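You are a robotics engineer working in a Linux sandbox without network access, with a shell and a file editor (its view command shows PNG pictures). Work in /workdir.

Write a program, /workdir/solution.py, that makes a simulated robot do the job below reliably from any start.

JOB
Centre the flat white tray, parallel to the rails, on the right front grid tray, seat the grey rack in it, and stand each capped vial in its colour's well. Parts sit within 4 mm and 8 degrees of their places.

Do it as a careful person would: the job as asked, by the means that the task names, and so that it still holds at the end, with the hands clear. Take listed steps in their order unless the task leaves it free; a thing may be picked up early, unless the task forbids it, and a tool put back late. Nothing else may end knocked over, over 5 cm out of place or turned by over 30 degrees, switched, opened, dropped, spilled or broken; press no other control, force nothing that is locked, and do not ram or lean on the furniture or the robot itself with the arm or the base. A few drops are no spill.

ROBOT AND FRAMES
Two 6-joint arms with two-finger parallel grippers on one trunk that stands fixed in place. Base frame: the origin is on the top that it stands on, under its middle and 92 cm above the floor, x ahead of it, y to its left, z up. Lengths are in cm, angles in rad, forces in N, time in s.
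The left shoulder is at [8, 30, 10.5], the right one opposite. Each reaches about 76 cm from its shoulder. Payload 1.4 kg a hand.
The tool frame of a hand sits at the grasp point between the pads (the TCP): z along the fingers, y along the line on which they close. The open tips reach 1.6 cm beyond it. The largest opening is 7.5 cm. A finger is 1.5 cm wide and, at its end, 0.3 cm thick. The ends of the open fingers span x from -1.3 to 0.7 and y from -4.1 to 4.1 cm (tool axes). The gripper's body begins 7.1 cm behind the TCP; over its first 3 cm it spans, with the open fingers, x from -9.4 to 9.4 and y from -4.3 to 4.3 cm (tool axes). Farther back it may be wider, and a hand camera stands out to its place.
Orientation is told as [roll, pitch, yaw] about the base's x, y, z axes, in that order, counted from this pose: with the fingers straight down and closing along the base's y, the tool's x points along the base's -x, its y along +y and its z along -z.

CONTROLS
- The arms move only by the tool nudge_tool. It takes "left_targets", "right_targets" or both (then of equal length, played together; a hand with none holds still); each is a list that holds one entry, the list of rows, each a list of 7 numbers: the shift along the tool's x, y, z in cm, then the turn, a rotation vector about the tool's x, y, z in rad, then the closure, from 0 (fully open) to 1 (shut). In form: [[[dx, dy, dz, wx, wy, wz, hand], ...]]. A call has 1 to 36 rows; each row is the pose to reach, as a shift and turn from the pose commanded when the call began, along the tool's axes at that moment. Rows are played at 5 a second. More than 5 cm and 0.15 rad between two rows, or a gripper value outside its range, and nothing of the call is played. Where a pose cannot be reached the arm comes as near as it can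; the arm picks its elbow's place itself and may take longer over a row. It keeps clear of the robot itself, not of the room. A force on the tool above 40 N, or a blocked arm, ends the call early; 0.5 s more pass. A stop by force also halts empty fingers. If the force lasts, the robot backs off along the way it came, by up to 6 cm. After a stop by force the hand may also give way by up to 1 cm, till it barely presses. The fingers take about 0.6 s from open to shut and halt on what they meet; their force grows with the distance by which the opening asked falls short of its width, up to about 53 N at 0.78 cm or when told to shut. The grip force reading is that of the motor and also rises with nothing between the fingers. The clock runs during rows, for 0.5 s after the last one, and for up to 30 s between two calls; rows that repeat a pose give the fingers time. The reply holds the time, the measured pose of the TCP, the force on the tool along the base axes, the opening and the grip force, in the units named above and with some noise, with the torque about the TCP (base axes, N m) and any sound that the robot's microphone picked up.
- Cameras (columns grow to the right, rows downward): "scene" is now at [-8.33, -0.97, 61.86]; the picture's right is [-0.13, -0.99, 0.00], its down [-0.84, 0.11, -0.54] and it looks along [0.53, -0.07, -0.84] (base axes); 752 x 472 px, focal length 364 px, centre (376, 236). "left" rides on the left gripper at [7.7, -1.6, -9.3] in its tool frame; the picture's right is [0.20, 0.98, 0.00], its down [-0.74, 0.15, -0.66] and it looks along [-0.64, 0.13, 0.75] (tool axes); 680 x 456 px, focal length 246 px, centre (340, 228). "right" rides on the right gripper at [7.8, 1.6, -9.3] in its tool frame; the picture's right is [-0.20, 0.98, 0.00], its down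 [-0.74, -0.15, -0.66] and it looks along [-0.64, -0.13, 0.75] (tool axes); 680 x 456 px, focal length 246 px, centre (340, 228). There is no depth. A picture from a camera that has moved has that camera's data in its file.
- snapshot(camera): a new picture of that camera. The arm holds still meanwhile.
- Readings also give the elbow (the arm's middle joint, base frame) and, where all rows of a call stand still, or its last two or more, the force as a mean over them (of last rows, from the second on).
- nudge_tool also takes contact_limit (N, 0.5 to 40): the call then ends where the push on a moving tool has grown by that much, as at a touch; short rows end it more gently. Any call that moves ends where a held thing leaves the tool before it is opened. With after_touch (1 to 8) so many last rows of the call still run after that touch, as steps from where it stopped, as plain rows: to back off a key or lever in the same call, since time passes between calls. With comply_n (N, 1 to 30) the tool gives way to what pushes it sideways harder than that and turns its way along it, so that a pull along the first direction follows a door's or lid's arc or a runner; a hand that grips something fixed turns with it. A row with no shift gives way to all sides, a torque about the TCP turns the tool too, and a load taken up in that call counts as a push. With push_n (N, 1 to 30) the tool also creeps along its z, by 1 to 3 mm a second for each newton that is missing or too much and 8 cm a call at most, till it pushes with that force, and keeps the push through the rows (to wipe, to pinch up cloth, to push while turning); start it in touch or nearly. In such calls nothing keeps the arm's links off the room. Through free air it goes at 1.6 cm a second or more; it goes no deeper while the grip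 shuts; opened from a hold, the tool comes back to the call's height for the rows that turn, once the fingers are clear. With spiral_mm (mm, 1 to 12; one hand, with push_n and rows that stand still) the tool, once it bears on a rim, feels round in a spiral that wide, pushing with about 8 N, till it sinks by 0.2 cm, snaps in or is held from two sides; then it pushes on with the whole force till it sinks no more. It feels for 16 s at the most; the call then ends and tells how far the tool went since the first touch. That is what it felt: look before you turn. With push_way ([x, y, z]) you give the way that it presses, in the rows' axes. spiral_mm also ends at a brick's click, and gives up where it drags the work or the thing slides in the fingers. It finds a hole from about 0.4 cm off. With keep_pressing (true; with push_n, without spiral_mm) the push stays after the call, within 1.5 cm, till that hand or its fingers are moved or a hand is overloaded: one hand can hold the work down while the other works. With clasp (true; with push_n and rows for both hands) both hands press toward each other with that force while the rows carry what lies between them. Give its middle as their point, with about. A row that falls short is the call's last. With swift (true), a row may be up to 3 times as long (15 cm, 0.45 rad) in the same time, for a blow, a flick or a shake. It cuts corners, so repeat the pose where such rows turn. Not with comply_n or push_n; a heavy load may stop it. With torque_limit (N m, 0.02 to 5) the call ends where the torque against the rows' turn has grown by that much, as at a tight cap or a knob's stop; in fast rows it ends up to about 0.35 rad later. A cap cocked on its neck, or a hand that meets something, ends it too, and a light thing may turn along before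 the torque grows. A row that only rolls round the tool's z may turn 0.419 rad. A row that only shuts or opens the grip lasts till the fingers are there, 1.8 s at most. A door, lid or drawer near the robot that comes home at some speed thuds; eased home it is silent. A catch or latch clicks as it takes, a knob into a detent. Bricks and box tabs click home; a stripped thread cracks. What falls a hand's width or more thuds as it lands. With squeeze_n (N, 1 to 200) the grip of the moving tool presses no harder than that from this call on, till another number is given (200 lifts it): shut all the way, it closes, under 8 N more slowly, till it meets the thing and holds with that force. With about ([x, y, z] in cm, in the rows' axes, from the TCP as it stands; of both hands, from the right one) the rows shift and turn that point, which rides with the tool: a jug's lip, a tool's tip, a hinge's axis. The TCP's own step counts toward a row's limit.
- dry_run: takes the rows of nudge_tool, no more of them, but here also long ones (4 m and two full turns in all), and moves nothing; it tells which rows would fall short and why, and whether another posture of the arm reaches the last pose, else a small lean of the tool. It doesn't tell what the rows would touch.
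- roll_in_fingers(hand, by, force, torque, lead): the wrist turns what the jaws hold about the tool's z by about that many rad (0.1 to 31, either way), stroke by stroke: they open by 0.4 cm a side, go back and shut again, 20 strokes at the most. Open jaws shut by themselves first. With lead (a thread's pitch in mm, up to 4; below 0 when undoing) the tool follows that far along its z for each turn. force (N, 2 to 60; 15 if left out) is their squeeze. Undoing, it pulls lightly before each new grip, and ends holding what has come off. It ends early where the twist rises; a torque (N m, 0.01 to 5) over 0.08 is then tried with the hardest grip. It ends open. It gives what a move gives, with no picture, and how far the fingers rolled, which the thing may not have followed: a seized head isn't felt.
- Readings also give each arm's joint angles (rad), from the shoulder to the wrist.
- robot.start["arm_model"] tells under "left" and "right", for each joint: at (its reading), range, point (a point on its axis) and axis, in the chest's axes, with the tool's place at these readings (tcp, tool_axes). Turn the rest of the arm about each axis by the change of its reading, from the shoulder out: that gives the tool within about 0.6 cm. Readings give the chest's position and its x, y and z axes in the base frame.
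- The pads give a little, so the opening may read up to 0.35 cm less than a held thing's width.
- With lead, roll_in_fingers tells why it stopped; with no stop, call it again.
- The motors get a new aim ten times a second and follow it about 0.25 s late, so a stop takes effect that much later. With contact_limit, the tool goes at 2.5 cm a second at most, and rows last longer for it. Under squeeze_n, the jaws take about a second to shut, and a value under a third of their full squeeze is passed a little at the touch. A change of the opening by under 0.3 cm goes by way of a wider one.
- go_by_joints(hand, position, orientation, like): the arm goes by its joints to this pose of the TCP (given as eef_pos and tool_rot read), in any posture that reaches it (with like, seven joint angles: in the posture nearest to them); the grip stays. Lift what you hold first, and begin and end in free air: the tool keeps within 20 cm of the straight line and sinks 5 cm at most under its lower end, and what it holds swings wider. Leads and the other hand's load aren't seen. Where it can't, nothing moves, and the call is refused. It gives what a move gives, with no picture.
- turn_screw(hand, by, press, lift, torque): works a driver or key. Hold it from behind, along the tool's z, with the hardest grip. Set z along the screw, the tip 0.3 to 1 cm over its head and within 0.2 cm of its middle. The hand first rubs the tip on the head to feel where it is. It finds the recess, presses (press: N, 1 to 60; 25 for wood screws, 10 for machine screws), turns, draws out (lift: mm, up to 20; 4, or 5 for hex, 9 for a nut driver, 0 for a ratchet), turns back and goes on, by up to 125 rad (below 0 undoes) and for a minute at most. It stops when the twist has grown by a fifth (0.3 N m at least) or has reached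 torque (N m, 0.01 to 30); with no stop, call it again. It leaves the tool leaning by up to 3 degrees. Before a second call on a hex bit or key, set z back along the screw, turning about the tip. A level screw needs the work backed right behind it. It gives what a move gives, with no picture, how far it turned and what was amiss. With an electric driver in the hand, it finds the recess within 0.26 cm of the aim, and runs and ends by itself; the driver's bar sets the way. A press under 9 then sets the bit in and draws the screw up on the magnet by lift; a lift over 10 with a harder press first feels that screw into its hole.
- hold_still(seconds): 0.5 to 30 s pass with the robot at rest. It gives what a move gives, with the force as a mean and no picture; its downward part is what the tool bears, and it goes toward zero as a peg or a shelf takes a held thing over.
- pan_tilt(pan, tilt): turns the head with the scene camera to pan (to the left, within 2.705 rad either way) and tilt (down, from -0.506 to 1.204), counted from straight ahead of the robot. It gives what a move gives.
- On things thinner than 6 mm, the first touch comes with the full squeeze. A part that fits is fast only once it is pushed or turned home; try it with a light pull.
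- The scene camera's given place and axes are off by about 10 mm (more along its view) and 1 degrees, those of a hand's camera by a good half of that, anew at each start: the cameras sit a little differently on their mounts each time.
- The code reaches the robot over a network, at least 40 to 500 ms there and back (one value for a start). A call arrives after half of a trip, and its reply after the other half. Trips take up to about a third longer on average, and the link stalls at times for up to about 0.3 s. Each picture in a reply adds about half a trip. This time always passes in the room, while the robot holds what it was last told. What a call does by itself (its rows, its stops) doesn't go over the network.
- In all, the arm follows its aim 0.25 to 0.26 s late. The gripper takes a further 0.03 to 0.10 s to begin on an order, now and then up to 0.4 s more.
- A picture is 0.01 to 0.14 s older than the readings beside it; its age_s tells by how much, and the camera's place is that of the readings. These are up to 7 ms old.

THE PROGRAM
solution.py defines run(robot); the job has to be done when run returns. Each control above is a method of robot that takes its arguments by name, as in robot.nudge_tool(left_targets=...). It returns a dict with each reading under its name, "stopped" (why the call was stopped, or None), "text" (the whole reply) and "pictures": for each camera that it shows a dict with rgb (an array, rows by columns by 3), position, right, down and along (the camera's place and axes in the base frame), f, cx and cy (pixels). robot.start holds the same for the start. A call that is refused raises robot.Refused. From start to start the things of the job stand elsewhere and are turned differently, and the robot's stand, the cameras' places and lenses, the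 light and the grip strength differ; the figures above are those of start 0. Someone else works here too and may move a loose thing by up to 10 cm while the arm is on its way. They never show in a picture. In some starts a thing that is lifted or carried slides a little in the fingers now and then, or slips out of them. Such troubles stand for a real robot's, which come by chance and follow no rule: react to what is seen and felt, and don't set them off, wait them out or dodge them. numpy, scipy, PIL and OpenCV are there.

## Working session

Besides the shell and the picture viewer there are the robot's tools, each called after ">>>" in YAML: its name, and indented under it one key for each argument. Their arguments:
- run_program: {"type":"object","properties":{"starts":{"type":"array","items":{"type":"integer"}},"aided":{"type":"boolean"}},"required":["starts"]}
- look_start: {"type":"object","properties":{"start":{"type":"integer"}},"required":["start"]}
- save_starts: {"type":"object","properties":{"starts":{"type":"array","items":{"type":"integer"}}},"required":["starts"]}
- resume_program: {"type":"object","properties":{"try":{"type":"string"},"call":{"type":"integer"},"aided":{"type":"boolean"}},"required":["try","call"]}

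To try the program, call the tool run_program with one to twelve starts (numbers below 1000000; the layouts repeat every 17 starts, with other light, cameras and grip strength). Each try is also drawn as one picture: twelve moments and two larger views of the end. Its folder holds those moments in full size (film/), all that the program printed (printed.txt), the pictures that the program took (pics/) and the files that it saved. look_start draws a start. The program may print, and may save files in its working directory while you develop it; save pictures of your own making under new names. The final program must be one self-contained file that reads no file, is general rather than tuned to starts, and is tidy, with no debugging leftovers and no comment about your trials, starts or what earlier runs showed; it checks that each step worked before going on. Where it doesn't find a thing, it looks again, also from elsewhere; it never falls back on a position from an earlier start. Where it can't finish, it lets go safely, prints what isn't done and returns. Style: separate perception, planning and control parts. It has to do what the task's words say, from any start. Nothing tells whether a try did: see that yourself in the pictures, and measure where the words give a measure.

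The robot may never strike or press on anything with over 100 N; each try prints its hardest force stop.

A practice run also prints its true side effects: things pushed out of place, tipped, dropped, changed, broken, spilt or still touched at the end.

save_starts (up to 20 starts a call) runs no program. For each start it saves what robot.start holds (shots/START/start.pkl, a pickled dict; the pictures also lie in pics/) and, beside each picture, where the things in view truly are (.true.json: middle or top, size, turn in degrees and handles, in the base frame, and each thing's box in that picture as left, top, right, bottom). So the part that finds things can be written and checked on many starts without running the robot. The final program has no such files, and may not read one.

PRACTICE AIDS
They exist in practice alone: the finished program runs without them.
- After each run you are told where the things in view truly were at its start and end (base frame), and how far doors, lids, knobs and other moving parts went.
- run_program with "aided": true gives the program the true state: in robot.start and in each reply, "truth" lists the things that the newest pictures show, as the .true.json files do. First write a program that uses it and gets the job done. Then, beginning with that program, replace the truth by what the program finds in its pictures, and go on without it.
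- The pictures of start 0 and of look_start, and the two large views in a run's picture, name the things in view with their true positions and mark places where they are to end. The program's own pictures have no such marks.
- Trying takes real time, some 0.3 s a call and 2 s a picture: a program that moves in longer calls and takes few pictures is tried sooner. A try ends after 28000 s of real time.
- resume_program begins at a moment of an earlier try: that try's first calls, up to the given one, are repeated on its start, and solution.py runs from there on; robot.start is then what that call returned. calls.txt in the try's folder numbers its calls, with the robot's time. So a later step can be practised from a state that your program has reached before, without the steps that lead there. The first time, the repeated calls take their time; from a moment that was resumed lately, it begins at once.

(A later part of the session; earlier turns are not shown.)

>>> run_program:
  starts: [107,108,109,110,111,112,113,114,115,116,117,118]

```text
start 107: the program ran to its end; ended at 780 s after 466 calls; force stops 0; side effects: none; picture: runs/025_start107/film.png
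truly, at the start (base frame, cm): flat white tray middle [46.3, -42.0, 0.9], turned -90.0 degrees; grey sample rack middle [15.5, -21.1, 1.2], turned -90.0 degrees; green-capped vial middle [13.6, 12.9, 2.6], turned -116.0 degrees; red-capped vial middle [13.2, 1.9, 2.6], turned -21.0 degrees; purple-capped vial middle [21.0, 10.5, 2.6], turned -96.0 degrees; yellow-capped vial middle [20.7, 2.3, 2.6], turned 1.0 degrees; blue-capped vial middle [21.8, -4.7, 2.6], turned -77.0 degrees; orange-capped vial middle [25.6, -13.8, 2.6], turned -89.0 degrees; lane stop peg middle [37.0, 35.5, 0.8], slid to 0.0 (shut 0.0, open 2.5); central grid tray middle [46.6, -12.6, 1.4], turned -90.0 degrees; left grid tray middle [46.6, 9.6, 1.4], turned -90.0 degrees; glass vial middle [64.3, 28.1, 1.9], turned -151.0 degrees; glass vial middle [64.3, 31.3, 1.9], turned 172.0 degrees; glass vial middle [64.3, 34.6, 1.9], turned 135.0 degrees; glass vial middle [67.9, 28.1, 1.9], turned 71.0 degrees; glass vial middle [67.9, 31.3, 1.9], turned 34.0 degrees
truly, at the end (base frame, cm): flat white tray middle [46.7, -12.5, 3.7], turned -90.0 degrees; grey sample rack middle [46.8, -12.6, 4.5], turned -90.0 degrees; green-capped vial middle [46.7, -14.9, 6.7], turned -128.0 degrees; red-capped vial middle [46.7, -1.3, 6.7], turned -66.0 degrees; purple-capped vial middle [46.8, -23.9, 6.7], turned -36.0 degrees; yellow-capped vial middle [46.8, -10.3, 6.7], turned 31.0 degrees; blue-capped vial middle [46.9, -19.4, 6.7], turned -17.0 degrees; orange-capped vial middle [46.8, -5.9, 6.7], turned -103.0 degrees; infeed switch middle [17.8, -62.5, 7.1], turned to 0.0 degrees (shut 0.0, open 60.0); outfeed switch middle [17.8, -71.0, 7.1], turned to 0.0 degrees (shut 0.0, open 60.0); main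 switch middle [25.2, -62.5, 7.1], turned to 60.0 degrees (shut 0.0, open 60.0); rubber stopper middle [5.2, -61.7, 0.9], turned -90.0 degrees; rubber stopper middle [4.4, -59.1, 0.9], turned -90.0 degrees; rubber stopper middle [3.0, -63.3, 0.9], turned -90.0 degrees; steel dish middle [3.0, -61.0, 0.9], turned -90.0 degrees; glass vial middle [6.0, -72.0, 2.4], turned -102.0 degrees
truly, parts that move: lane stop peg slides from 0 (shut) to 25 (open) mm: 0 at the start, 0 to 0 on the way, 0 at the end; infeed switch turns from 0 (shut) to 60 (open) degrees: 0 at the start, 0 to 0 on the way, 0 at the end; outfeed switch turns from 0 (shut) to 60 (open) degrees: 0 at the start, 0 to 0 on the way, 0 at the end; main switch turns from 0 (shut) to 60 (open) degrees: 60 at the start, 60 to 60 on the way, 60 at the end

start 108: the program ran to its end; ended at 845 s after 455 calls; force stops 0; side effects: none; picture: runs/025_start108/film.png
truly, at the start (base frame, cm): flat white tray middle [46.3, -62.0, 0.9], turned -90.0 degrees; grey sample rack middle [17.7, -47.5, 1.2], turned -73.0 degrees; green-capped vial middle [12.3, -12.2, 2.6], turned 36.0 degrees; red-capped vial middle [26.7, -9.3, 2.6], turned -112.0 degrees; purple-capped vial middle [24.2, -15.1, 2.6], turned -61.0 degrees; yellow-capped vial middle [14.0, -24.9, 2.6], turned -178.0 degrees; blue-capped vial middle [24.5, -20.9, 2.6], turned -94.0 degrees; orange-capped vial middle [18.9, -23.9, 2.6], turned -83.0 degrees; central grid tray middle [46.6, -32.6, 1.4], turned -90.0 degrees; lane stop peg middle [37.0, 15.5, 0.8], slid to 0.0 (shut 0.0, open 2.5); left grid tray middle [46.6, -10.4, 1.4], turned -90.0 degrees; glass vial middle [64.3, 14.6, 1.9], turned 135.0 degrees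; glass vial middle [64.3, 11.3, 1.9], turned 172.0 degrees; glass vial middle [67.9, 14.6, 1.9], turned -3.0 degrees; glass vial middle [64.3, 8.1, 1.9], turned -151.0 degrees; glass vial middle [67.9, 11.3, 1.9], turned 34.0 degrees
truly, at the end (base frame, cm): flat white tray middle [46.7, -32.5, 3.7], turned -90.0 degrees; grey sample rack middle [46.8, -32.5, 4.5], turned -90.0 degrees; green-capped vial middle [46.7, -34.7, 6.7], turned 155.0 degrees; red-capped vial middle [46.7, -21.2, 6.7], turned -97.0 degrees; purple-capped vial middle [46.8, -43.6, 6.7], turned -137.0 degrees; yellow-capped vial middle [46.8, -30.1, 6.7], turned 125.0 degrees; blue-capped vial middle [46.7, -39.2, 6.7], turned 100.0 degrees; orange-capped vial middle [46.8, -25.7, 6.7], turned -113.0 degrees; lane stop peg middle [37.0, 15.5, 0.8], slid to 0.0 (shut 0.0, open 2.5); infeed switch middle [17.8, -82.5, 7.1], turned to 0.0 degrees (shut 0.0, open 60.0); rubber stopper middle [4.4, -79.1, 0.9], turned -90.0 degrees; main switch middle [25.2, -82.5, 7.1], turned to 60.0 degrees (shut 0.0, open 60.0); rubber stopper middle [1.6, -79.1, 0.9], turned -90.0 degrees; rubber stopper middle [5.2, -81.7, 0.9], turned -90.0 degrees; steel dish middle [3.0, -81.0, 0.9], turned -90.0 degrees; rubber stopper middle [0.8, -81.7, 0.9], turned -90.0 degrees
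truly, parts that move: lane stop peg slides from 0 (shut) to 25 (open) mm: 0 at the start, 0 to 0 on the way, 0 at the end; infeed switch turns from 0 (shut) to 60 (open) degrees: 0 at the start, 0 to 0 on the way, 0 at the end; main switch turns from 0 (shut) to 60 (open) degrees: 60 at the start, 60 to 60 on the way, 60 at the end; outfeed switch turns from 0 (shut) to 60 (open) degrees: 0 at the start, 0 to 0 on the way, 0 at the end
145 Setback: it was lost from sight

start 109: the program ran to its end; ended at 970 s after 622 calls; force stops 0; side effects: none; picture: runs/025_start109/film.png
truly, at the start (base frame, cm): flat white tray middle [46.3, -37.0, 0.9], turned -90.0 degrees; grey sample rack middle [23.6, -30.8, 1.2], turned -101.0 degrees; green-capped vial middle [13.4, 21.4, 2.6], turned -71.0 degrees; red-capped vial middle [16.2, 7.0, 2.6], turned 176.0 degrees; purple-capped vial middle [19.0, 14.5, 2.6], turned -102.0 degrees; yellow-capped vial middle [15.6, 2.2, 2.6], turned -93.0 degrees; blue-capped vial middle [25.5, -7.6, 2.6], turned -112.0 degrees; orange-capped vial middle [23.4, 6.0, 2.6], turned -1.0 degrees; lane stop peg middle [37.0, 40.5, 0.8], slid to 0.0 (shut 0.0, open 2.5); left grid tray middle [46.6, 14.6, 1.4], turned -90.0 degrees; central grid tray middle [46.6, -7.6, 1.4], turned -90.0 degrees; glass vial middle [64.3, 33.1, 1.9], turned -151.0 degrees; glass vial middle [64.3, 36.3, 1.9], turned 172.0 degrees; glass vial middle [64.3, 39.6, 1.9], turned 135.0 degrees; glass vial middle [67.9, 33.1, 1.9], turned 71.0 degrees; glass vial middle [67.9, 36.3, 1.9], turned 34.0 degrees
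truly, at the end (base frame, cm): flat white tray middle [46.5, -7.6, 3.7], turned -90.0 degrees; grey sample rack middle [46.6, -7.6, 4.5], turned -90.0 degrees; green-capped vial middle [46.6, -9.8, 6.7], turned 137.0 degrees; red-capped vial middle [46.5, 3.7, 6.7], turned -109.0 degrees; purple-capped vial middle [46.6, -18.8, 6.7], turned -42.0 degrees; yellow-capped vial middle [46.5, -5.3, 6.7], turned -63.0 degrees; blue-capped vial middle [46.6, -14.3, 6.7], turned -112.0 degrees; orange-capped vial middle [46.6, -0.8, 6.7], turned 59.0 degrees; infeed switch middle [17.8, -57.5, 7.1], turned to 0.0 degrees (shut 0.0, open 60.0); outfeed switch middle [17.8, -66.0, 7.1], turned to 0.0 degrees (shut 0.0, open 60.0); main switch middle [25.2, -57.5, 7.1], turned to 60.0 degrees (shut 0.0, open 60.0); fill button middle [25.2, -66.0, 6.8], slid to -0.0 (shut 0.0, open 0.4); turntable switch middle [17.8, -74.4, 7.1], turned to 0.0 degrees (shut 0.0, open 60.0); rubber stopper middle [5.2, -56.7, 0.9], turned -90.0 degrees; glass vial middle [6.0, -67.0, 2.4], turned -102.0 degrees; rubber stopper middle [4.4, -54.1, 0.9], turned -90.0 degrees
truly, parts that move: lane stop peg slides from 0 (shut) to 25 (open) mm: 0 at the start, 0 to 0 on the way, 0 at the end; main switch turns from 0 (shut) to 60 (open) degrees: 60 at the start, 60 to 60 on the way, 60 at the end; infeed switch turns from 0 (shut) to 60 (open) degrees: 0 at the start, 0 to 0 on the way, 0 at the end; outfeed switch turns from 0 (shut) to 60 (open) degrees: 0 at the start, 0 to 0 on the way, 0 at the end; fill button slides from 0 (shut) to 4 (open) mm: -0 at the start, -0 to -0 on the way, -0 at the end; turntable switch turns from 0 (shut) to 60 (open) degrees: 0 at the start, 0 to 0 on the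 way, 0 at the end
90 Setback: the right arm did not get there: stopped in row 7 (right hand): the held thing left the tool; the commanded pose is now the measured one
113 Setback: the fingers met something on their way down
454 Setback: the right arm would meet the robot's own body
565 Setback: the right arm did not get there: out of reach

start 110: the program ran to its end; ended at 895 s after 501 calls; force stops 0; side effects: none; picture: runs/025_start110/film.png
truly, at the start (base frame, cm): flat white tray middle [46.3, -42.0, 0.9], turned -90.0 degrees; grey sample rack middle [22.4, -32.5, 1.2], turned -102.0 degrees; green-capped vial middle [8.9, 11.0, 2.6], turned -72.0 degrees; red-capped vial middle [26.0, 7.4, 2.6], turned -110.0 degrees; purple-capped vial middle [25.3, 17.8, 2.6], turned -94.0 degrees; yellow-capped vial middle [16.2, -4.6, 2.6], turned -70.0 degrees; blue-capped vial middle [22.9, -5.3, 2.6], turned -89.0 degrees; orange-capped vial middle [22.7, -11.3, 2.6], turned -55.0 degrees; lane stop peg middle [37.0, 35.5, 0.8], slid to 0.0 (shut 0.0, open 2.5); central grid tray middle [46.6, -12.6, 1.4], turned -90.0 degrees; left grid tray middle [46.6, 9.6, 1.4], turned -90.0 degrees; glass vial middle [64.3, 28.1, 1.9], turned -151.0 degrees; glass vial middle [64.3, 31.3, 1.9], turned 172.0 degrees; glass vial middle [64.3, 34.6, 1.9], turned 135.0 degrees; glass vial middle [67.9, 28.1, 1.9], turned 71.0 degrees; glass vial middle [67.9, 31.3, 1.9], turned 34.0 degrees
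truly, at the end (base frame, cm): flat white tray middle [46.5, -12.5, 3.7], turned -89.0 degrees; grey sample rack middle [46.5, -12.5, 4.5], turned -89.0 degrees; green-capped vial middle [46.6, -14.8, 6.7], turned -86.0 degrees; red-capped vial middle [46.4, -1.3, 6.7], turned -154.0 degrees; purple-capped vial middle [46.7, -23.7, 6.7], turned -78.0 degrees; yellow-capped vial middle [46.4, -10.3, 6.7], turned -24.0 degrees; blue-capped vial middle [46.6, -19.3, 6.7], turned -13.0 degrees; orange-capped vial middle [46.4, -5.7, 6.7], turned 20.0 degrees; infeed switch middle [17.8, -62.5, 7.1], turned to 0.0 degrees (shut 0.0, open 60.0); outfeed switch middle [17.8, -71.0, 7.1], turned to 0.0 degrees (shut 0.0, open 60.0); main switch middle [25.2, -62.5, 7.1], turned to 60.0 degrees (shut 0.0, open 60.0); rubber stopper middle [5.2, -61.7, 0.9], turned -90.0 degrees; fill button middle [25.2, -71.0, 6.8], slid to -0.0 (shut 0.0, open 0.4); rubber stopper middle [4.4, -59.1, 0.9], turned -90.0 degrees; rubber stopper middle [3.0, -63.3, 0.9], turned -90.0 degrees; steel dish middle [3.0, -61.0, 0.9], turned -90.0 degrees
truly, parts that move: lane stop peg slides from 0 (shut) to 25 (open) mm: 0 at the start, 0 to 0 on the way, 0 at the end; infeed switch turns from 0 (shut) to 60 (open) degrees: 0 at the start, 0 to 0 on the way, 0 at the end; outfeed switch turns from 0 (shut) to 60 (open) degrees: 0 at the start, 0 to 0 on the way, 0 at the end; main switch turns from 0 (shut) to 60 (open) degrees: 60 at the start, 60 to 60 on the way, 60 at the end; fill button slides from 0 (shut) to 4 (open) mm: -0 at the start, -0 to -0 on the way, -0 at the end

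start 111: the program ran to its end; ended at 801 s after 467 calls; force stops 0; side effects: none; picture: runs/025_start111/film.png
truly, at the start (base frame, cm): flat white tray middle [46.3, -32.0, 0.9], turned -90.0 degrees; grey sample rack middle [19.3, -21.3, 1.2], turned -98.0 degrees; green-capped vial middle [11.2, 15.5, 2.6], turned -78.0 degrees; red-capped vial middle [19.7, 22.2, 2.6], turned -76.0 degrees; purple-capped vial middle [25.5, 27.7, 2.6], turned -70.0 degrees; yellow-capped vial middle [27.1, -0.1, 2.6], turned 168.0 degrees; blue-capped vial middle [21.1, 12.8, 2.6], turned -90.0 degrees; orange-capped vial middle [19.5, 7.1, 2.6], turned -123.0 degrees; left grid tray middle [46.6, 19.6, 1.4], turned -90.0 degrees; lane stop peg middle [37.0, 45.5, 0.8], slid to 0.0 (shut 0.0, open 2.5); main switch middle [25.2, -52.5, 7.1], turned to 60.0 degrees (shut 0.0, open 60.0); glass vial middle [64.3, 38.1, 1.9], turned -151.0 degrees; glass vial middle [64.3, 41.3, 1.9], turned 172.0 degrees; central grid tray middle [46.6, -2.6, 1.4], turned -90.0 degrees; glass vial middle [67.9, 38.1, 1.9], turned 71.0 degrees; infeed switch middle [17.8, -52.5, 7.1], turned to 0.0 degrees (shut 0.0, open 60.0)
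truly, at the end (base frame, cm): flat white tray middle [46.7, -2.5, 3.7], turned -90.0 degrees; grey sample rack middle [46.7, -2.7, 4.5], turned -90.0 degrees; green-capped vial middle [46.8, -4.9, 6.7], turned -93.0 degrees; red-capped vial middle [46.6, 8.7, 6.7], turned 14.0 degrees; purple-capped vial middle [46.7, -13.9, 6.7], turned -74.0 degrees; yellow-capped vial middle [46.8, -0.4, 6.7], turned -117.0 degrees; blue-capped vial middle [46.8, -9.4, 6.7], turned 1.0 degrees; orange-capped vial middle [46.7, 4.1, 6.7], turned -123.0 degrees; outfeed switch middle [17.8, -61.0, 7.1], turned to 0.0 degrees (shut 0.0, open 60.0); infeed switch middle [17.8, -52.5, 7.1], turned to 0.0 degrees (shut 0.0, open 60.0); turntable switch middle [17.8, -69.4, 7.1], turned to 0.0 degrees (shut 0.0, open 60.0); fill button middle [25.2, -61.0, 6.8], slid to -0.0 (shut 0.0, open 0.4); main switch middle [25.2, -52.5, 7.1], turned to 60.0 degrees (shut 0.0, open 60.0); glass vial middle [6.0, -62.0, 2.4], turned -102.0 degrees; glass vial middle [4.0, -68.0, 2.4], turned -65.0 degrees; rubber stopper middle [5.2, -51.7, 0.9], turned -90.0 degrees
truly, parts that move: lane stop peg slides from 0 (shut) to 25 (open) mm: 0 at the start, 0 to 0 on the way, 0 at the end; main switch turns from 0 (shut) to 60 (open) degrees: 60 at the start, 60 to 60 on the way, 60 at the end; infeed switch turns from 0 (shut) to 60 (open) degrees: 0 at the start, 0 to 0 on the way, 0 at the end; fill button slides from 0 (shut) to 4 (open) mm: -0 at the start, -0 to -0 on the way, -0 at the end; outfeed switch turns from 0 (shut) to 60 (open) degrees: 0 at the start, 0 to 0 on the way, 0 at the end; turntable switch turns from 0 (shut) to 60 (open) degrees: 0 at the start, 0 to 0 on the way, 0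 at the end; reset button slides from 0 (shut) to 4 (open) mm: -0 at the start, -0 to -0 on the way, -0 at the end

start 112: the program ran to its end; ended at 812 s after 525 calls; force stops 0; side effects: none; picture: runs/025_start112/film.png
truly, at the start (base frame, cm): flat white tray middle [46.3, -22.0, 0.9], turned -90.0 degrees; grey sample rack middle [14.6, -1.1, 1.2], turned -86.0 degrees; red-capped vial middle [15.0, 18.2, 2.6], turned 124.0 degrees; purple-capped vial middle [24.9, 28.4, 2.6], turned -82.0 degrees; yellow-capped vial middle [23.1, 21.8, 2.6], turned -67.0 degrees; blue-capped vial middle [24.4, 3.7, 2.6], turned -67.0 degrees; orange-capped vial middle [24.5, 9.8, 2.6], turned -85.0 degrees; left grid tray middle [46.6, 29.6, 1.4], turned -90.0 degrees; central grid tray middle [46.6, 7.4, 1.4], turned -90.0 degrees; infeed switch middle [17.8, -42.5, 7.1], turned to 0.0 degrees (shut 0.0, open 60.0); fill button middle [25.2, -51.0, 6.8], slid to -0.0 (shut 0.0, open 0.4); lane stop peg middle [37.0, 55.5, 0.8], slid to 0.0 (shut 0.0, open 2.5); outfeed switch middle [17.8, -51.0, 7.1], turned to 0.0 degrees (shut 0.0, open 60.0); glass vial middle [64.3, 48.1, 1.9], turned -151.0 degrees; glass vial middle [64.3, 51.3, 1.9], turned 172.0 degrees; glass vial middle [64.3, 54.6, 1.9], turned 135.0 degrees
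truly, at the end (base frame, cm): flat white tray middle [46.6, 7.3, 3.7], turned -90.0 degrees; grey sample rack middle [46.5, 7.4, 4.5], turned -90.0 degrees; green-capped vial middle [46.5, 5.2, 6.7], turned 65.0 degrees; red-capped vial middle [46.5, 18.7, 6.7], turned -100.0 degrees; purple-capped vial middle [46.6, -3.9, 6.7], turned -6.0 degrees; yellow-capped vial middle [46.5, 9.6, 6.7], turned -22.0 degrees; blue-capped vial middle [46.6, 0.7, 6.7], turned 8.0 degrees; orange-capped vial middle [46.5, 14.2, 6.7], turned -160.0 degrees; turntable switch middle [17.8, -59.4, 7.1], turned to 0.0 degrees (shut 0.0, open 60.0); outfeed switch middle [17.8, -51.0, 7.1], turned to 0.0 degrees (shut 0.0, open 60.0); light switch middle [17.8, -67.9, 7.1], turned to 60.0 degrees (shut 0.0, open 60.0); reset button middle [25.2, -59.4, 6.8], slid to -0.0 (shut 0.0, open 0.4); emergency stop button middle [25.2, -67.9, 8.8], slid to 0.0 (shut 0.0, open 0.8); fill button middle [25.2, -51.0, 6.8], slid to -0.0 (shut 0.0, open 0.4); infeed switch middle [17.8, -42.5, 7.1], turned to 0.0 degrees (shut 0.0, open 60.0); glass vial middle [6.0, -64.0, 2.4], turned -28.0 degrees
truly, parts that move: infeed switch turns from 0 (shut) to 60 (open) degrees: 0 at the start, 0 to 0 on the way, 0 at the end; fill button slides from 0 (shut) to 4 (open) mm: -0 at the start, -0 to -0 on the way, -0 at the end; lane stop peg slides from 0 (shut) to 25 (open) mm: 0 at the start, 0 to 0 on the way, 0 at the end; outfeed switch turns from 0 (shut) to 60 (open) degrees: 0 at the start, 0 to 0 on the way, 0 at the end; main switch turns from 0 (shut) to 60 (open) degrees: 60 at the start, 60 to 60 on the way, 60 at the end; turntable switch turns from 0 (shut) to 60 (open) degrees: 0 at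 the start, 0 to 0 on the way, 0 at the end; reset button slides from 0 (shut) to 4 (open) mm: -0 at the start, -0 to -0 on the way, -0 at the end; emergency stop button slides from 0 (shut) to 8 (open) mm: 0 at the start, 0 to 0 on the way, 0 at the end

start 113: the program ran to its end; ended at 1024 s after 666 calls; force stops 0; side effects: none; picture: runs/025_start113/film.png
truly, at the start (base frame, cm): flat white tray middle [41.3, -47.0, 0.9], turned -90.0 degrees; grey sample rack middle [15.9, -39.3, 1.2], turned -85.0 degrees; green-capped vial middle [10.3, -1.8, 2.6], turned -27.0 degrees; red-capped vial middle [19.3, 7.8, 2.6], turned -119.0 degrees; purple-capped vial middle [20.4, 1.3, 2.6], turned -90.0 degrees; yellow-capped vial middle [8.2, -16.3, 2.6], turned -100.0 degrees; blue-capped vial middle [14.6, -7.4, 2.6], turned -111.0 degrees; orange-capped vial middle [17.3, -16.5, 2.6], turned -128.0 degrees; lane stop peg middle [32.0, 30.5, 0.8], slid to 0.0 (shut 0.0, open 2.5); central grid tray middle [41.6, -17.6, 1.4], turned -90.0 degrees; glass vial middle [59.3, 29.6, 1.9], turned 135.0 degrees; glass vial middle [59.3, 26.3, 1.9], turned 172.0 degrees; glass vial middle [59.3, 23.1, 1.9], turned -151.0 degrees; glass vial middle [62.9, 29.6, 1.9], turned -3.0 degrees; glass vial middle [62.9, 26.3, 1.9], turned 34.0 degrees; glass vial middle [62.9, 23.1, 1.9], turned 71.0 degrees
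truly, at the end (base frame, cm): flat white tray middle [41.8, -17.6, 3.7], turned -90.0 degrees; grey sample rack middle [41.8, -17.6, 4.5], turned -90.0 degrees; green-capped vial middle [41.8, -19.9, 6.7], turned -26.0 degrees; red-capped vial middle [41.7, -6.4, 6.7], turned -89.0 degrees; purple-capped vial middle [41.9, -28.9, 6.7], turned -165.0 degrees; yellow-capped vial middle [41.8, -15.4, 6.7], turned 5.0 degrees; blue-capped vial middle [41.8, -24.3, 6.7], turned 160.0 degrees; orange-capped vial middle [41.8, -11.0, 6.7], turned 172.0 degrees; infeed switch middle [12.8, -67.5, 7.1], turned to 0.0 degrees (shut 0.0, open 60.0); main switch middle [20.2, -67.5, 7.1], turned to 60.0 degrees (shut 0.0, open 60.0); outfeed switch middle [12.8, -76.0, 7.1], turned to 0.0 degrees (shut 0.0, open 60.0); fill button middle [20.2, -76.0, 6.8], slid to -0.0 (shut 0.0, open 0.4); lane stop peg middle [32.0, 30.5, 0.8], slid to 0.0 (shut 0.0, open 2.5); rubber stopper middle [-0.6, -64.1, 0.9], turned -90.0 degrees; rubber stopper middle [0.2, -66.7, 0.9], turned -90.0 degrees; steel dish middle [-2.0, -66.0, 0.9], turned -90.0 degrees
truly, parts that move: lane stop peg slides from 0 (shut) to 25 (open) mm: 0 at the start, 0 to 0 on the way, 0 at the end; infeed switch turns from 0 (shut) to 60 (open) degrees: 0 at the start, 0 to 0 on the way, 0 at the end; main switch turns from 0 (shut) to 60 (open) degrees: 60 at the start, 60 to 60 on the way, 60 at the end; outfeed switch turns from 0 (shut) to 60 (open) degrees: 0 at the start, 0 to 0 on the way, 0 at the end; fill button slides from 0 (shut) to 4 (open) mm: -0 at the start, -0 to -0 on the way, -0 at the end; turntable switch turns from 0 (shut) to 60 (open) degrees: 0 at the start, 0 to 0 on the way, 0 at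 the end
179 Setback: it was lost from sight
354 Setback: the right arm would meet the robot's own body
506 Setback: the right arm would meet the robot's own body
580 Setback: the right arm did not get there: out of reach

start 114: the program ran to its end; ended at 1051 s after 594 calls; force stops 0; side effects: none; picture: runs/025_start114/film.png
truly, at the start (base frame, cm): flat white tray middle [46.3, -42.0, 0.9], turned -90.0 degrees; grey sample rack middle [26.3, -28.4, 1.2], turned -90.0 degrees; green-capped vial middle [25.0, 24.3, 2.6], turned 122.0 degrees; red-capped vial middle [21.3, 11.6, 2.6], turned -103.0 degrees; purple-capped vial middle [16.4, -0.7, 2.6], turned -107.0 degrees; yellow-capped vial middle [15.7, -10.3, 2.6], turned -85.0 degrees; blue-capped vial middle [26.5, 3.9, 2.6], turned -60.0 degrees; orange-capped vial middle [25.8, -9.9, 2.6], turned -114.0 degrees; lane stop peg middle [37.0, 35.5, 0.8], slid to 0.0 (shut 0.0, open 2.5); central grid tray middle [46.6, -12.6, 1.4], turned -90.0 degrees; left grid tray middle [46.6, 9.6, 1.4], turned -90.0 degrees; glass vial middle [64.3, 28.1, 1.9], turned -151.0 degrees; glass vial middle [64.3, 31.3, 1.9], turned 172.0 degrees; glass vial middle [64.3, 34.6, 1.9], turned 135.0 degrees; glass vial middle [67.9, 28.1, 1.9], turned 71.0 degrees; glass vial middle [67.9, 31.3, 1.9], turned 34.0 degrees
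truly, at the end (base frame, cm): flat white tray middle [46.8, -12.3, 3.7], turned -90.0 degrees; grey sample rack middle [47.0, -12.1, 4.5], turned -90.0 degrees; green-capped vial middle [47.0, -14.3, 6.7], turned 122.0 degrees; red-capped vial middle [46.9, -0.7, 6.7], turned -103.0 degrees; purple-capped vial middle [47.0, -23.4, 6.7], turned 164.0 degrees; yellow-capped vial middle [46.1, -10.6, 6.9], turned -50.0 degrees; blue-capped vial middle [47.0, -18.9, 6.7], turned -150.0 degrees; orange-capped vial middle [47.0, -5.4, 6.7], turned -39.0 degrees; infeed switch middle [17.8, -62.5, 7.1], turned to 0.0 degrees (shut 0.0, open 60.0); main switch middle [25.2, -62.5, 7.1], turned to 60.0 degrees (shut 0.0, open 60.0); outfeed switch middle [17.8, -71.0, 7.1], turned to 0.0 degrees (shut 0.0, open 60.0); fill button middle [25.2, -71.0, 6.8], slid to -0.0 (shut 0.0, open 0.4); rubber stopper middle [5.2, -61.7, 0.9], turned -90.0 degrees; rubber stopper middle [4.4, -59.1, 0.9], turned -90.0 degrees; steel dish middle [3.0, -61.0, 0.9], turned -90.0 degrees; rubber stopper middle [3.0, -63.3, 0.9], turned -90.0 degrees
truly, parts that move: lane stop peg slides from 0 (shut) to 25 (open) mm: 0 at the start, 0 to 0 on the way, 0 at the end; infeed switch turns from 0 (shut) to 60 (open) degrees: 0 at the start, 0 to 0 on the way, 0 at the end; main switch turns from 0 (shut) to 60 (open) degrees: 60 at the start, 60 to 60 on the way, 60 at the end; outfeed switch turns from 0 (shut) to 60 (open) degrees: 0 at the start, 0 to 0 on the way, 0 at the end; fill button slides from 0 (shut) to 4 (open) mm: -0 at the start, -0 to -0 on the way, -0 at the end
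374 Setback: it was gone when the hand came
390 Setback: it was gone when the hand came
533 Setback: things had moved when the hand came
537 Setback: no hand can take it from where it is
549 Setback: no hand can take it from where it is
561 Setback: no hand can take it from where it is
564 Setback: no hand can take it from where it is
576 Setback: no hand can take it from where it is
588 Setback: no hand can take it from where it is
594 Not done: the yellow vial is not in its place.

start 115: the program ran to its end; ended at 780 s after 516 calls; force stops 0; side effects: none; picture: runs/025_start115/film.png
truly, at the start (base frame, cm): flat white tray middle [41.3, -47.0, 0.9], turned -90.0 degrees; grey sample rack middle [17.9, -37.2, 1.2], turned -104.0 degrees; green-capped vial middle [10.3, 11.4, 2.6], turned -139.0 degrees; red-capped vial middle [21.3, 12.5, 2.6], turned -78.0 degrees; purple-capped vial middle [14.9, 1.3, 2.6], turned -2.0 degrees; yellow-capped vial middle [21.7, -3.4, 2.6], turned -70.0 degrees; blue-capped vial middle [10.7, -17.2, 2.6], turned -117.0 degrees; orange-capped vial middle [14.4, -5.0, 2.6], turned -77.0 degrees; lane stop peg middle [32.0, 30.5, 0.8], slid to 0.0 (shut 0.0, open 2.5); central grid tray middle [41.6, -17.6, 1.4], turned -90.0 degrees; glass vial middle [59.3, 29.6, 1.9], turned 135.0 degrees; glass vial middle [59.3, 26.3, 1.9], turned 172.0 degrees; glass vial middle [59.3, 23.1, 1.9], turned -151.0 degrees; glass vial middle [62.9, 29.6, 1.9], turned -3.0 degrees; glass vial middle [62.9, 26.3, 1.9], turned 34.0 degrees; glass vial middle [62.9, 23.1, 1.9], turned 71.0 degrees
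truly, at the end (base frame, cm): flat white tray middle [41.7, -17.6, 3.7], turned -90.0 degrees; grey sample rack middle [41.5, -17.6, 4.5], turned -89.0 degrees; green-capped vial middle [41.6, -19.9, 6.7], turned 72.0 degrees; red-capped vial middle [41.4, -6.4, 6.7], turned -77.0 degrees; purple-capped vial middle [41.6, -28.8, 6.7], turned -122.0 degrees; yellow-capped vial middle [41.5, -15.4, 6.7], turned 22.0 degrees; blue-capped vial middle [41.6, -24.4, 6.7], turned 124.0 degrees; orange-capped vial middle [41.5, -10.9, 6.7], turned -31.0 degrees; infeed switch middle [12.8, -67.5, 7.1], turned to 0.0 degrees (shut 0.0, open 60.0); main switch middle [20.2, -67.5, 7.1], turned to 60.0 degrees (shut 0.0, open 60.0); outfeed switch middle [12.8, -76.0, 7.1], turned to 0.0 degrees (shut 0.0, open 60.0); fill button middle [20.2, -76.0, 6.8], slid to -0.0 (shut 0.0, open 0.4); lane stop peg middle [32.0, 30.5, 0.8], slid to 0.0 (shut 0.0, open 2.5); rubber stopper middle [-0.6, -64.1, 0.9], turned -90.0 degrees; rubber stopper middle [0.2, -66.7, 0.9], turned -90.0 degrees; steel dish middle [-2.0, -66.0, 0.9], turned -90.0 degrees
truly, parts that move: lane stop peg slides from 0 (shut) to 25 (open) mm: 0 at the start, 0 to 0 on the way, 0 at the end; infeed switch turns from 0 (shut) to 60 (open) degrees: 0 at the start, 0 to 0 on the way, 0 at the end; main switch turns from 0 (shut) to 60 (open) degrees: 60 at the start, 60 to 60 on the way, 60 at the end; outfeed switch turns from 0 (shut) to 60 (open) degrees: 0 at the start, 0 to 0 on the way, 0 at the end; fill button slides from 0 (shut) to 4 (open) mm: -0 at the start, -0 to -0 on the way, -0 at the end

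start 116: the program ran to its end; ended at 628 s after 423 calls; force stops 0; side effects: none; picture: runs/025_start116/film.png
truly, at the start (base frame, cm): flat white tray middle [46.3, -47.0, 0.9], turned -90.0 degrees; grey sample rack middle [21.5, -35.1, 1.2], turned -105.0 degrees; green-capped vial middle [22.9, 19.6, 2.6], turned 10.0 degrees; red-capped vial middle [10.1, -4.8, 2.6], turned -91.0 degrees; purple-capped vial middle [24.7, 6.5, 2.6], turned -57.0 degrees; yellow-capped vial middle [22.6, 1.6, 2.6], turned -59.0 degrees; blue-capped vial middle [18.0, -5.5, 2.6], turned -106.0 degrees; orange-capped vial middle [26.3, -18.0, 2.6], turned -84.0 degrees; lane stop peg middle [37.0, 30.5, 0.8], slid to 0.0 (shut 0.0, open 2.5); central grid tray middle [46.6, -17.6, 1.4], turned -90.0 degrees; glass vial middle [64.3, 29.6, 1.9], turned 135.0 degrees; glass vial middle [64.3, 26.3, 1.9], turned 172.0 degrees; glass vial middle [64.3, 23.1, 1.9], turned -151.0 degrees; left grid tray middle [46.6, 4.6, 1.4], turned -90.0 degrees; glass vial middle [67.9, 29.6, 1.9], turned -3.0 degrees; glass vial middle [67.9, 26.3, 1.9], turned 34.0 degrees
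truly, at the end (base frame, cm): flat white tray middle [46.6, -17.7, 3.7], turned -90.0 degrees; grey sample rack middle [46.5, -17.8, 4.5], turned -90.0 degrees; green-capped vial middle [46.5, -20.1, 6.7], turned 40.0 degrees; red-capped vial middle [46.5, -6.6, 6.7], turned -91.0 degrees; purple-capped vial middle [46.6, -29.0, 6.7], turned -118.0 degrees; yellow-capped vial middle [46.5, -15.6, 6.7], turned -14.0 degrees; blue-capped vial middle [46.5, -24.6, 6.7], turned -31.0 degrees; orange-capped vial middle [46.5, -11.0, 6.7], turned -84.0 degrees; infeed switch middle [17.8, -67.5, 7.1], turned to 0.0 degrees (shut 0.0, open 60.0); main switch middle [25.2, -67.5, 7.1], turned to 60.0 degrees (shut 0.0, open 60.0); rubber stopper middle [4.4, -64.1, 0.9], turned -90.0 degrees; outfeed switch middle [17.8, -76.0, 7.1], turned to 0.0 degrees (shut 0.0, open 60.0); rubber stopper middle [5.2, -66.7, 0.9], turned -90.0 degrees; lane stop peg middle [37.0, 30.5, 0.8], slid to 0.0 (shut 0.0, open 2.5); steel dish middle [3.0, -66.0, 0.9], turned -90.0 degrees; rubber stopper middle [1.6, -64.1, 0.9], turned -90.0 degrees
truly, parts that move: lane stop peg slides from 0 (shut) to 25 (open) mm: 0 at the start, 0 to 0 on the way, 0 at the end; infeed switch turns from 0 (shut) to 60 (open) degrees: 0 at the start, 0 to 0 on the way, 0 at the end; main switch turns from 0 (shut) to 60 (open) degrees: 60 at the start, 60 to 60 on the way, 60 at the end; fill button slides from 0 (shut) to 4 (open) mm: -0 at the start, -0 to -0 on the way, -0 at the end; outfeed switch turns from 0 (shut) to 60 (open) degrees: 0 at the start, 0 to 0 on the way, 0 at the end

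start 117: the program ran to its end; ended at 1020 s after 548 calls; force stops 0; side effects: none; picture: runs/025_start117/film.png
truly, at the start (base frame, cm): flat white tray middle [46.3, -62.0, 0.9], turned -90.0 degrees; grey sample rack middle [18.8, -46.3, 1.2], turned -69.0 degrees; green-capped vial middle [9.9, -14.1, 2.6], turned 20.0 degrees; red-capped vial middle [19.8, -2.7, 2.6], turned -119.0 degrees; purple-capped vial middle [20.7, -8.2, 2.6], turned -117.0 degrees; yellow-capped vial middle [15.4, -20.7, 2.6], turned -78.0 degrees; blue-capped vial middle [20.7, -16.9, 2.6], turned -103.0 degrees; orange-capped vial middle [17.1, -25.9, 2.6], turned -100.0 degrees; central grid tray middle [46.6, -32.6, 1.4], turned -90.0 degrees; lane stop peg middle [37.0, 15.5, 0.8], slid to 0.0 (shut 0.0, open 2.5); left grid tray middle [46.6, -10.4, 1.4], turned -90.0 degrees; glass vial middle [64.3, 14.6, 1.9], turned 135.0 degrees; glass vial middle [64.3, 11.3, 1.9], turned 172.0 degrees; glass vial middle [67.9, 14.6, 1.9], turned -3.0 degrees; glass vial middle [64.3, 8.1, 1.9], turned -151.0 degrees; glass vial middle [67.9, 11.3, 1.9], turned 34.0 degrees
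truly, at the end (base frame, cm): flat white tray middle [46.7, -32.6, 3.7], turned -90.0 degrees; grey sample rack middle [46.5, -32.6, 4.5], turned -90.0 degrees; green-capped vial middle [46.5, -34.8, 6.7], turned 154.0 degrees; red-capped vial middle [46.5, -21.4, 6.7], turned -44.0 degrees; purple-capped vial middle [46.5, -43.8, 6.7], turned 169.0 degrees; yellow-capped vial middle [46.5, -30.4, 6.7], turned 55.0 degrees; blue-capped vial middle [46.5, -39.4, 6.7], turned 62.0 degrees; orange-capped vial middle [46.5, -25.9, 6.7], turned -84.0 degrees; lane stop peg middle [37.0, 15.5, 0.8], slid to 0.0 (shut 0.0, open 2.5); infeed switch middle [17.8, -82.5, 7.1], turned to 0.0 degrees (shut 0.0, open 60.0); main switch middle [25.2, -82.5, 7.1], turned to 60.0 degrees (shut 0.0, open 60.0); rubber stopper middle [4.4, -79.1, 0.9], turned -90.0 degrees; rubber stopper middle [1.6, -79.1, 0.9], turned -90.0 degrees; steel dish middle [3.0, -81.0, 0.9], turned -90.0 degrees; rubber stopper middle [0.8, -81.7, 0.9], turned -90.0 degrees; outfeed switch middle [17.8, -91.0, 7.1], turned to 0.0 degrees (shut 0.0, open 60.0)
truly, parts that move: lane stop peg slides from 0 (shut) to 25 (open) mm: 0 at the start, 0 to 0 on the way, 0 at the end; infeed switch turns from 0 (shut) to 60 (open) degrees: 0 at the start, 0 to 0 on the way, 0 at the end; main switch turns from 0 (shut) to 60 (open) degrees: 60 at the start, 60 to 60 on the way, 60 at the end; outfeed switch turns from 0 (shut) to 60 (open) degrees: 0 at the start, 0 to 0 on the way, 0 at the end; fill button slides from 0 (shut) to 4 (open) mm: -0 at the start, -0 to -0 on the way, -0 at the end
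244 Setback: the right arm did not get there: out of reach
475 Setback: the right arm would meet the robot's own body

start 118: the program ran to its end; ended at 907 s after 473 calls; force stops 0; side effects: none; picture: runs/025_start118/film.png
truly, at the start (base frame, cm): flat white tray middle [46.3, -22.0, 0.9], turned -90.0 degrees; grey sample rack middle [16.3, -6.1, 1.2], turned -120.0 degrees; red-capped vial middle [23.1, 31.9, 2.6], turned -56.0 degrees; purple-capped vial middle [11.0, 17.0, 2.6], turned -78.0 degrees; yellow-capped vial middle [17.9, 22.6, 2.6], turned -60.0 degrees; blue-capped vial middle [22.9, 20.6, 2.6], turned -154.0 degrees; orange-capped vial middle [19.8, 15.3, 2.6], turned -59.0 degrees; left grid tray middle [46.6, 29.6, 1.4], turned -90.0 degrees; central grid tray middle [46.6, 7.4, 1.4], turned -90.0 degrees; lane stop peg middle [37.0, 55.5, 0.8], slid to 0.0 (shut 0.0, open 2.5); outfeed switch middle [17.8, -51.0, 7.1], turned to 0.0 degrees (shut 0.0, open 60.0); glass vial middle [64.3, 51.3, 1.9], turned 172.0 degrees; glass vial middle [64.3, 54.6, 1.9], turned 135.0 degrees; glass vial middle [67.9, 51.3, 1.9], turned 34.0 degrees; rubber stopper middle [5.2, -41.7, 0.9], turned -90.0 degrees; rubber stopper middle [4.4, -39.1, 0.9], turned -90.0 degrees
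truly, at the end (base frame, cm): flat white tray middle [46.7, 7.5, 3.7], turned -91.0 degrees; grey sample rack middle [46.7, 7.4, 4.5], turned -90.0 degrees; green-capped vial middle [46.6, 5.2, 6.7], turned 120.0 degrees; red-capped vial middle [46.7, 18.7, 6.7], turned 18.0 degrees; purple-capped vial middle [46.5, -3.7, 6.7], turned -92.0 degrees; yellow-capped vial middle [46.7, 9.8, 6.7], turned 165.0 degrees; blue-capped vial middle [46.7, 0.7, 6.7], turned -154.0 degrees; orange-capped vial middle [46.8, 14.2, 6.7], turned -180.0 degrees; turntable switch middle [17.8, -59.4, 7.1], turned to 0.0 degrees (shut 0.0, open 60.0); light switch middle [17.8, -67.9, 7.1], turned to 60.0 degrees (shut 0.0, open 60.0); outfeed switch middle [17.8, -51.0, 7.1], turned to 0.0 degrees (shut 0.0, open 60.0); reset button middle [25.2, -59.4, 6.8], slid to -0.0 (shut 0.0, open 0.4); emergency stop button middle [25.2, -67.9, 8.8], slid to 0.0 (shut 0.0, open 0.8); glass vial middle [6.0, -64.0, 2.4], turned -28.0 degrees; glass vial middle [4.0, -58.0, 2.4], turned -65.0 degrees; glass vial middle [6.0, -52.0, 2.4], turned -102.0 degrees
truly, parts that move: lane stop peg slides from 0 (shut) to 25 (open) mm: 0 at the start, 0 to 0 on the way, 0 at the end; outfeed switch turns from 0 (shut) to 60 (open) degrees: 0 at the start, 0 to 0 on the way, 0 at the end; fill button slides from 0 (shut) to 4 (open) mm: -0 at the start, -0 to -0 on the way, -0 at the end; infeed switch turns from 0 (shut) to 60 (open) degrees: 0 at the start, 0 to 0 on the way, 0 at the end; main switch turns from 0 (shut) to 60 (open) degrees: 60 at the start, 60 to 60 on the way, 60 at the end; turntable switch turns from 0 (shut) to 60 (open) degrees: 0 at the start, 0 to 0 on the way, 0 at the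 end; light switch turns from 0 (shut) to 60 (open) degrees: 60 at the start, 60 to 60 on the way, 60 at the end; reset button slides from 0 (shut) to 4 (open) mm: -0 at the start, -0 to -0 on the way, -0 at the end
```

```bash
cd /workdir; awk '$1>=255' runs/025_start114/trace.txt | cut -c1-150 | head -120
```

```text
259 reach 0.08 [-0.08 -0.01 -0.06]
261 lower True [-0.02 0.05 0.09] z 8.45 [-0.8, -2.4, 0.1]
263 lower True [0. 0.07 0.19] z 7.55 [-0.1, 0.0, 1.5]
268 track True grey [-0.15 0.05 3.33 -0.07 -0.54 0.5 ] (316, 1.0) None
268 locate True red [-0.39 11.36 4.2 -0.17 -0.59 0.49] (44, 0.83) None
268 judge red vial True
270 pick right orange vial 0/-20 [-0.27 0. ] 0.0 0.2 ====
273 locate True orange [-21.05 2.66 0.08 -0.02 -0.14 0. ] (72, 0.77) None
275 reach 0.12 [-0.09 -0.04 -0.1 ]
276 track True orange [-21.06 2.61 0.07 0.05 -0.42 0. ] (71, 0.76) None
280 lower True [-0.08 -0.04 -0.07] z 3.87 [-0.5, 1.7, 0.4]
281 track True orange [-21.08 2.52 0.09 0.14 -0.76 -0. ] (68, 0.72) None
282 grasp 2.31
283 follow_held orange [-21.06 2.6 0.08 0.14 -1.2 0. ] (55, 0.68) None
287 reach 0.3 [ 0.01 0.03 -0.07]
288 follow_held orange [-21. 2.63 3.01 0.24 -1.75 0.43] (58, 0.72) None
293 follow_held orange [-0.27 6.5 8.17 -0.78 0.03 75.41] (43, 0.53) None
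293 carry 75/-18
294 follow_held orange [-0.27 6.5 8.17 -0.88 0.15 75.41] (44, 0.54) None
294 track True grey [-0.02 0.1 3.32 0.24 -0.33 0.59] (142, 1.0) None
296 reach 0.15 [-0.04 0.02 -0.09]
297 follow_held orange [-0.14 6.87 6.26 0.02 -0.42 75.37] (43, 0.53) None
297 track True grey [-0.06 0.02 3.33 0.24 -0.32 0.59] (141, 1.0) None
301 reach 0.08 [ 0.05 -0.01 0.16]
303 lower True [ 0.02 0.04 -0.26] z 8.56 [0.4, 0.3, -0.6]
305 lower True [-0.03 0.04 0.19] z 7.66 [2.5, 2.1, 1.5]
310 track True grey [-0.05 0.01 3.32 0.23 -0.26 0.63] (136, 1.0) None
310 locate True orange [-0.1 6.77 4.09 0.11 -0.31 75.74] (51, 0.96) None
310 judge orange vial True
312 pick right yellow vial 0/-20 [-0.27 0. ] 0.0 0.1 ====
316 locate True yellow [-30.97 2.24 -0.09 0.01 -0.14 -0. ] (74, 0.79) None
318 reach 0.12 [-0.06 0.03 -0.02]
319 track True yellow [-30.95 2.2 -0.08 0.1 -0.19 0. ] (74, 0.79) None
323 lower True [-0.08 -0.08 -0.08] z 3.72 [-0.5, 0.2, 0.2]
324 track True yellow [-30.96 2.17 0.01 0.18 -0.38 0. ] (73, 0.78) None
325 grasp 2.35
326 follow_held yellow [-30.95 2.13 0.02 0.18 -0.67 0. ] (56, 0.68) None
330 reach 0.3 [-0.04 0.04 -0.1 ]
331 follow_held yellow [-30.98 2.19 2.94 0.44 -0.78 0.12] (59, 0.73) None
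336 follow_held yellow [-0.21 1.93 8.26 0.15 -0.12 75.46] (42, 0.52) None
336 carry 76/-19
337 follow_held yellow [-0.21 1.94 8.26 0.18 -0.15 75.46] (44, 0.54) None
337 track True grey [-0.11 -0.01 3.34 0.19 -0.14 0.73] (164, 1.0) None
345 reach 0.15 [-0.09 -0.09 -0.01]
346 follow_held yellow [ -0.5 1.12 5.9 -14.86 19.15 74.69] (48, 0.59) None SLID
346 track True grey [-0.13 -0.09 3.29 0.19 -0.13 0.6 ] (145, 1.0) None
352 reach 0.08 [ 0.01 0.01 -0.15]
354 lower True [-0.02 -0.04 0.13] z 8.83 [0.9, -0.7, 1.3]
360 lower False [0.23 0.27 0.53] z 7.93 [0.5, -1.5, 6.0]
365 track True grey [ 0.27 0.46 3.36 0.1 -0.12 0.35] (115, 0.86) None
365 locate False yellow [ 0.16 2.51 4.52 0.42 -1.77 75.77] ('none', (0, 0)) None
365 judge yellow vial False
365 search yellow vial
369 locate True yellow [ 1.17 3.99 6.85 78.38 63.13 -78.15] (62, 0.65) None
371 pick right yellow vial 78/-38 [-0.63 0. ] 0.0 10.5 ====
374 locate False yellow [ 1.17 3.99 6.85 78.38 63.13 -78.15] (62, 0.65) None
374 !!!! Setback: it was gone when the hand came
374 search yellow vial
387 locate True yellow [ 1.14 4. 6.87 78.42 63.18 -78.11] (62, 0.63) None
387 pick right yellow vial 78/-38 [-0.63 0. ] 0.0 10.4 ====
390 locate False yellow [ 1.14 4. 6.87 78.42 63.18 -78.11] (62, 0.63) None
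390 !!!! Setback: it was gone when the hand came
392 pick right green vial 60/-40 [-0.26 -0.45] 0.0 1.7 ====
395 locate True green [-21.64 36.84 -0.04 0.05 -0.26 0.01] (84, 0.88) None
397 reach 0.12 [ 0. -0.08 -0.12]
398 track True green [-21.58 36.79 -0.05 0.15 -0.49 0. ] (77, 0.82) None
402 lower True [-0.04 -0.11 -0.19] z 3.69 [-0.2, -1.4, -0.1]
403 track True green [-21.68 36.8 -0.05 0.42 -0.57 0. ] (53, 0.56) None
404 grasp 2.34
405 follow_held green [-21.63 36.69 -0.01 2.18 -1.64 0.01] (48, 0.59) None
409 reach 0.3 [-0. -0.09 -0.77]
410 follow_held green [-21.64 36.58 2.21 1.79 -1.48 -0.2 ] (42, 0.52) None
415 follow_held green [ 0.32 -1.76 8.5 -0.28 -0.45 0.23] (47, 0.58) None
415 carry 60/-38
416 follow_held green [ 0.31 -1.77 8.51 -0.62 -0.26 0.22] (45, 0.56) None
416 track True grey [ 0.22 0.46 3.3 0.2 -0.12 0.34] (187, 0.79) None
418 reach 0.15 [ 0. -0.02 0.21]
419 follow_held green [ 0.24 -1.82 6.59 0.2 -0.17 0.41] (44, 0.54) None
419 track True grey [ 0.22 0.38 3.32 0.22 -0.16 0.36] (168, 0.74) None
421 reach 0.08 [-0.05 0.01 -0.05]
423 lower True [-0.08 -0.05 -0. ] z 8.41 [-0.9, -0.7, 0.4]
425 lower True [-0.02 0.01 0.19] z 7.51 [0.1, 0.5, 2.0]
430 track True grey [ 0.22 0.4 3.36 0.27 -0.16 0.36] (168, 0.77) None
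430 locate True green [ 0.23 -1.93 4.21 0.32 -0.39 0.57] (39, 0.74) None
430 judge green vial True
432 pick right blue vial 0/0 [0. 0.] 0.0 0.0 ====
436 locate True blue [-20.35 16.5 0.03 -0.02 0.08 0. ] (68, 0.8) None
440 reach 0.12 [0.08 0.02 0.1 ]
441 track True blue [-20.38 16.47 0.01 -0.17 -0.05 0. ] (77, 0.89) None
445 lower True [-0.04 -0.16 -0.15] z 3.66 [-0.5, 0.0, -0.4]
446 track True blue [-20.36 16.4 0.01 0.04 -0.26 0. ] (67, 0.71) None
447 grasp 2.31
448 follow_held blue [-20.56 16.31 0.17 0.06 -0.07 -0. ] (55, 0.71) None
452 reach 0.3 [-0.03 -0.01 -0.08]
453 follow_held blue [-20.59 16.3 3.08 0.09 -0.09 0.39] (44, 0.56) None
458 follow_held blue [ 0.26 -6.25 8.39 1.11 0.65 -89.73] (59, 0.76) None
458 carry -90/1
459 follow_held blue [ 0.26 -6.24 8.39 1.29 0.82 -89.73] (59, 0.76) None
459 track True grey [ 0.24 0.56 3.35 0.16 -0.16 0.22] (97, 0.96) None
461 reach 0.15 [ 0.03 -0.05 -0.07]
462 follow_held blue [ 0.3 -6.23 6.42 0.5 0.1 -89.85] (54, 0.69) None
462 track True grey [ 0.18 0.63 3.38 0.14 -0.15 0.32] (85, 0.96) None
464 reach 0.08 [-0.03 -0.02 -0.06]
468 lower True [-0.01 0.04 -0.45] z 8.38 [-2.6, 0.3, -1.4]
470 lower True [0. 0.04 0.14] z 7.48 [0.2, -0.1, 2.1]
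475 track True grey [ 0.17 0.57 3.34 0.14 -0.14 0.18] (112, 0.96) None
475 locate True blue [ 0.21 -6.14 4.28 0.35 0.31 -89.86] (45, 0.85) None
475 judge blue vial True
477 pick right purple vial 0/0 [0. 0.] 0.0 0.0 ====
480 locate True purple [-30.42 11.91 -0.1 -0.05 -0.01 -0. ] (71, 0.84) None
482 reach 0.12 [-0.1 0.04 0.05]
483 track True purple [-30.26 11.82 -0.22 -0.05 -0.12 0. ] (73, 0.84) None
487 lower True [ 0.01 -0.01 -0.15] z 3.43 [-0.4, 0.5, -0.3]
488 track True purple [-30.16 11.75 -0.23 0.04 -0.14 0. ] (75, 0.8) None
489 grasp 2.32
490 follow_held purple [-30.39 11.81 -0.09 0.1 0.95 -0.01] (51, 0.65) None
494 reach 0.3 [-0.05 -0.08 -0.23]
495 follow_held purple [-30.14 11.69 2.5 -0.34 -0.26 -0.13] (50, 0.63) None SLID
500 follow_held purple [ 0.3 -10.54 8.52 1.1 0.3 -89.77] (57, 0.74) None SLID
500 carry -90/0
```

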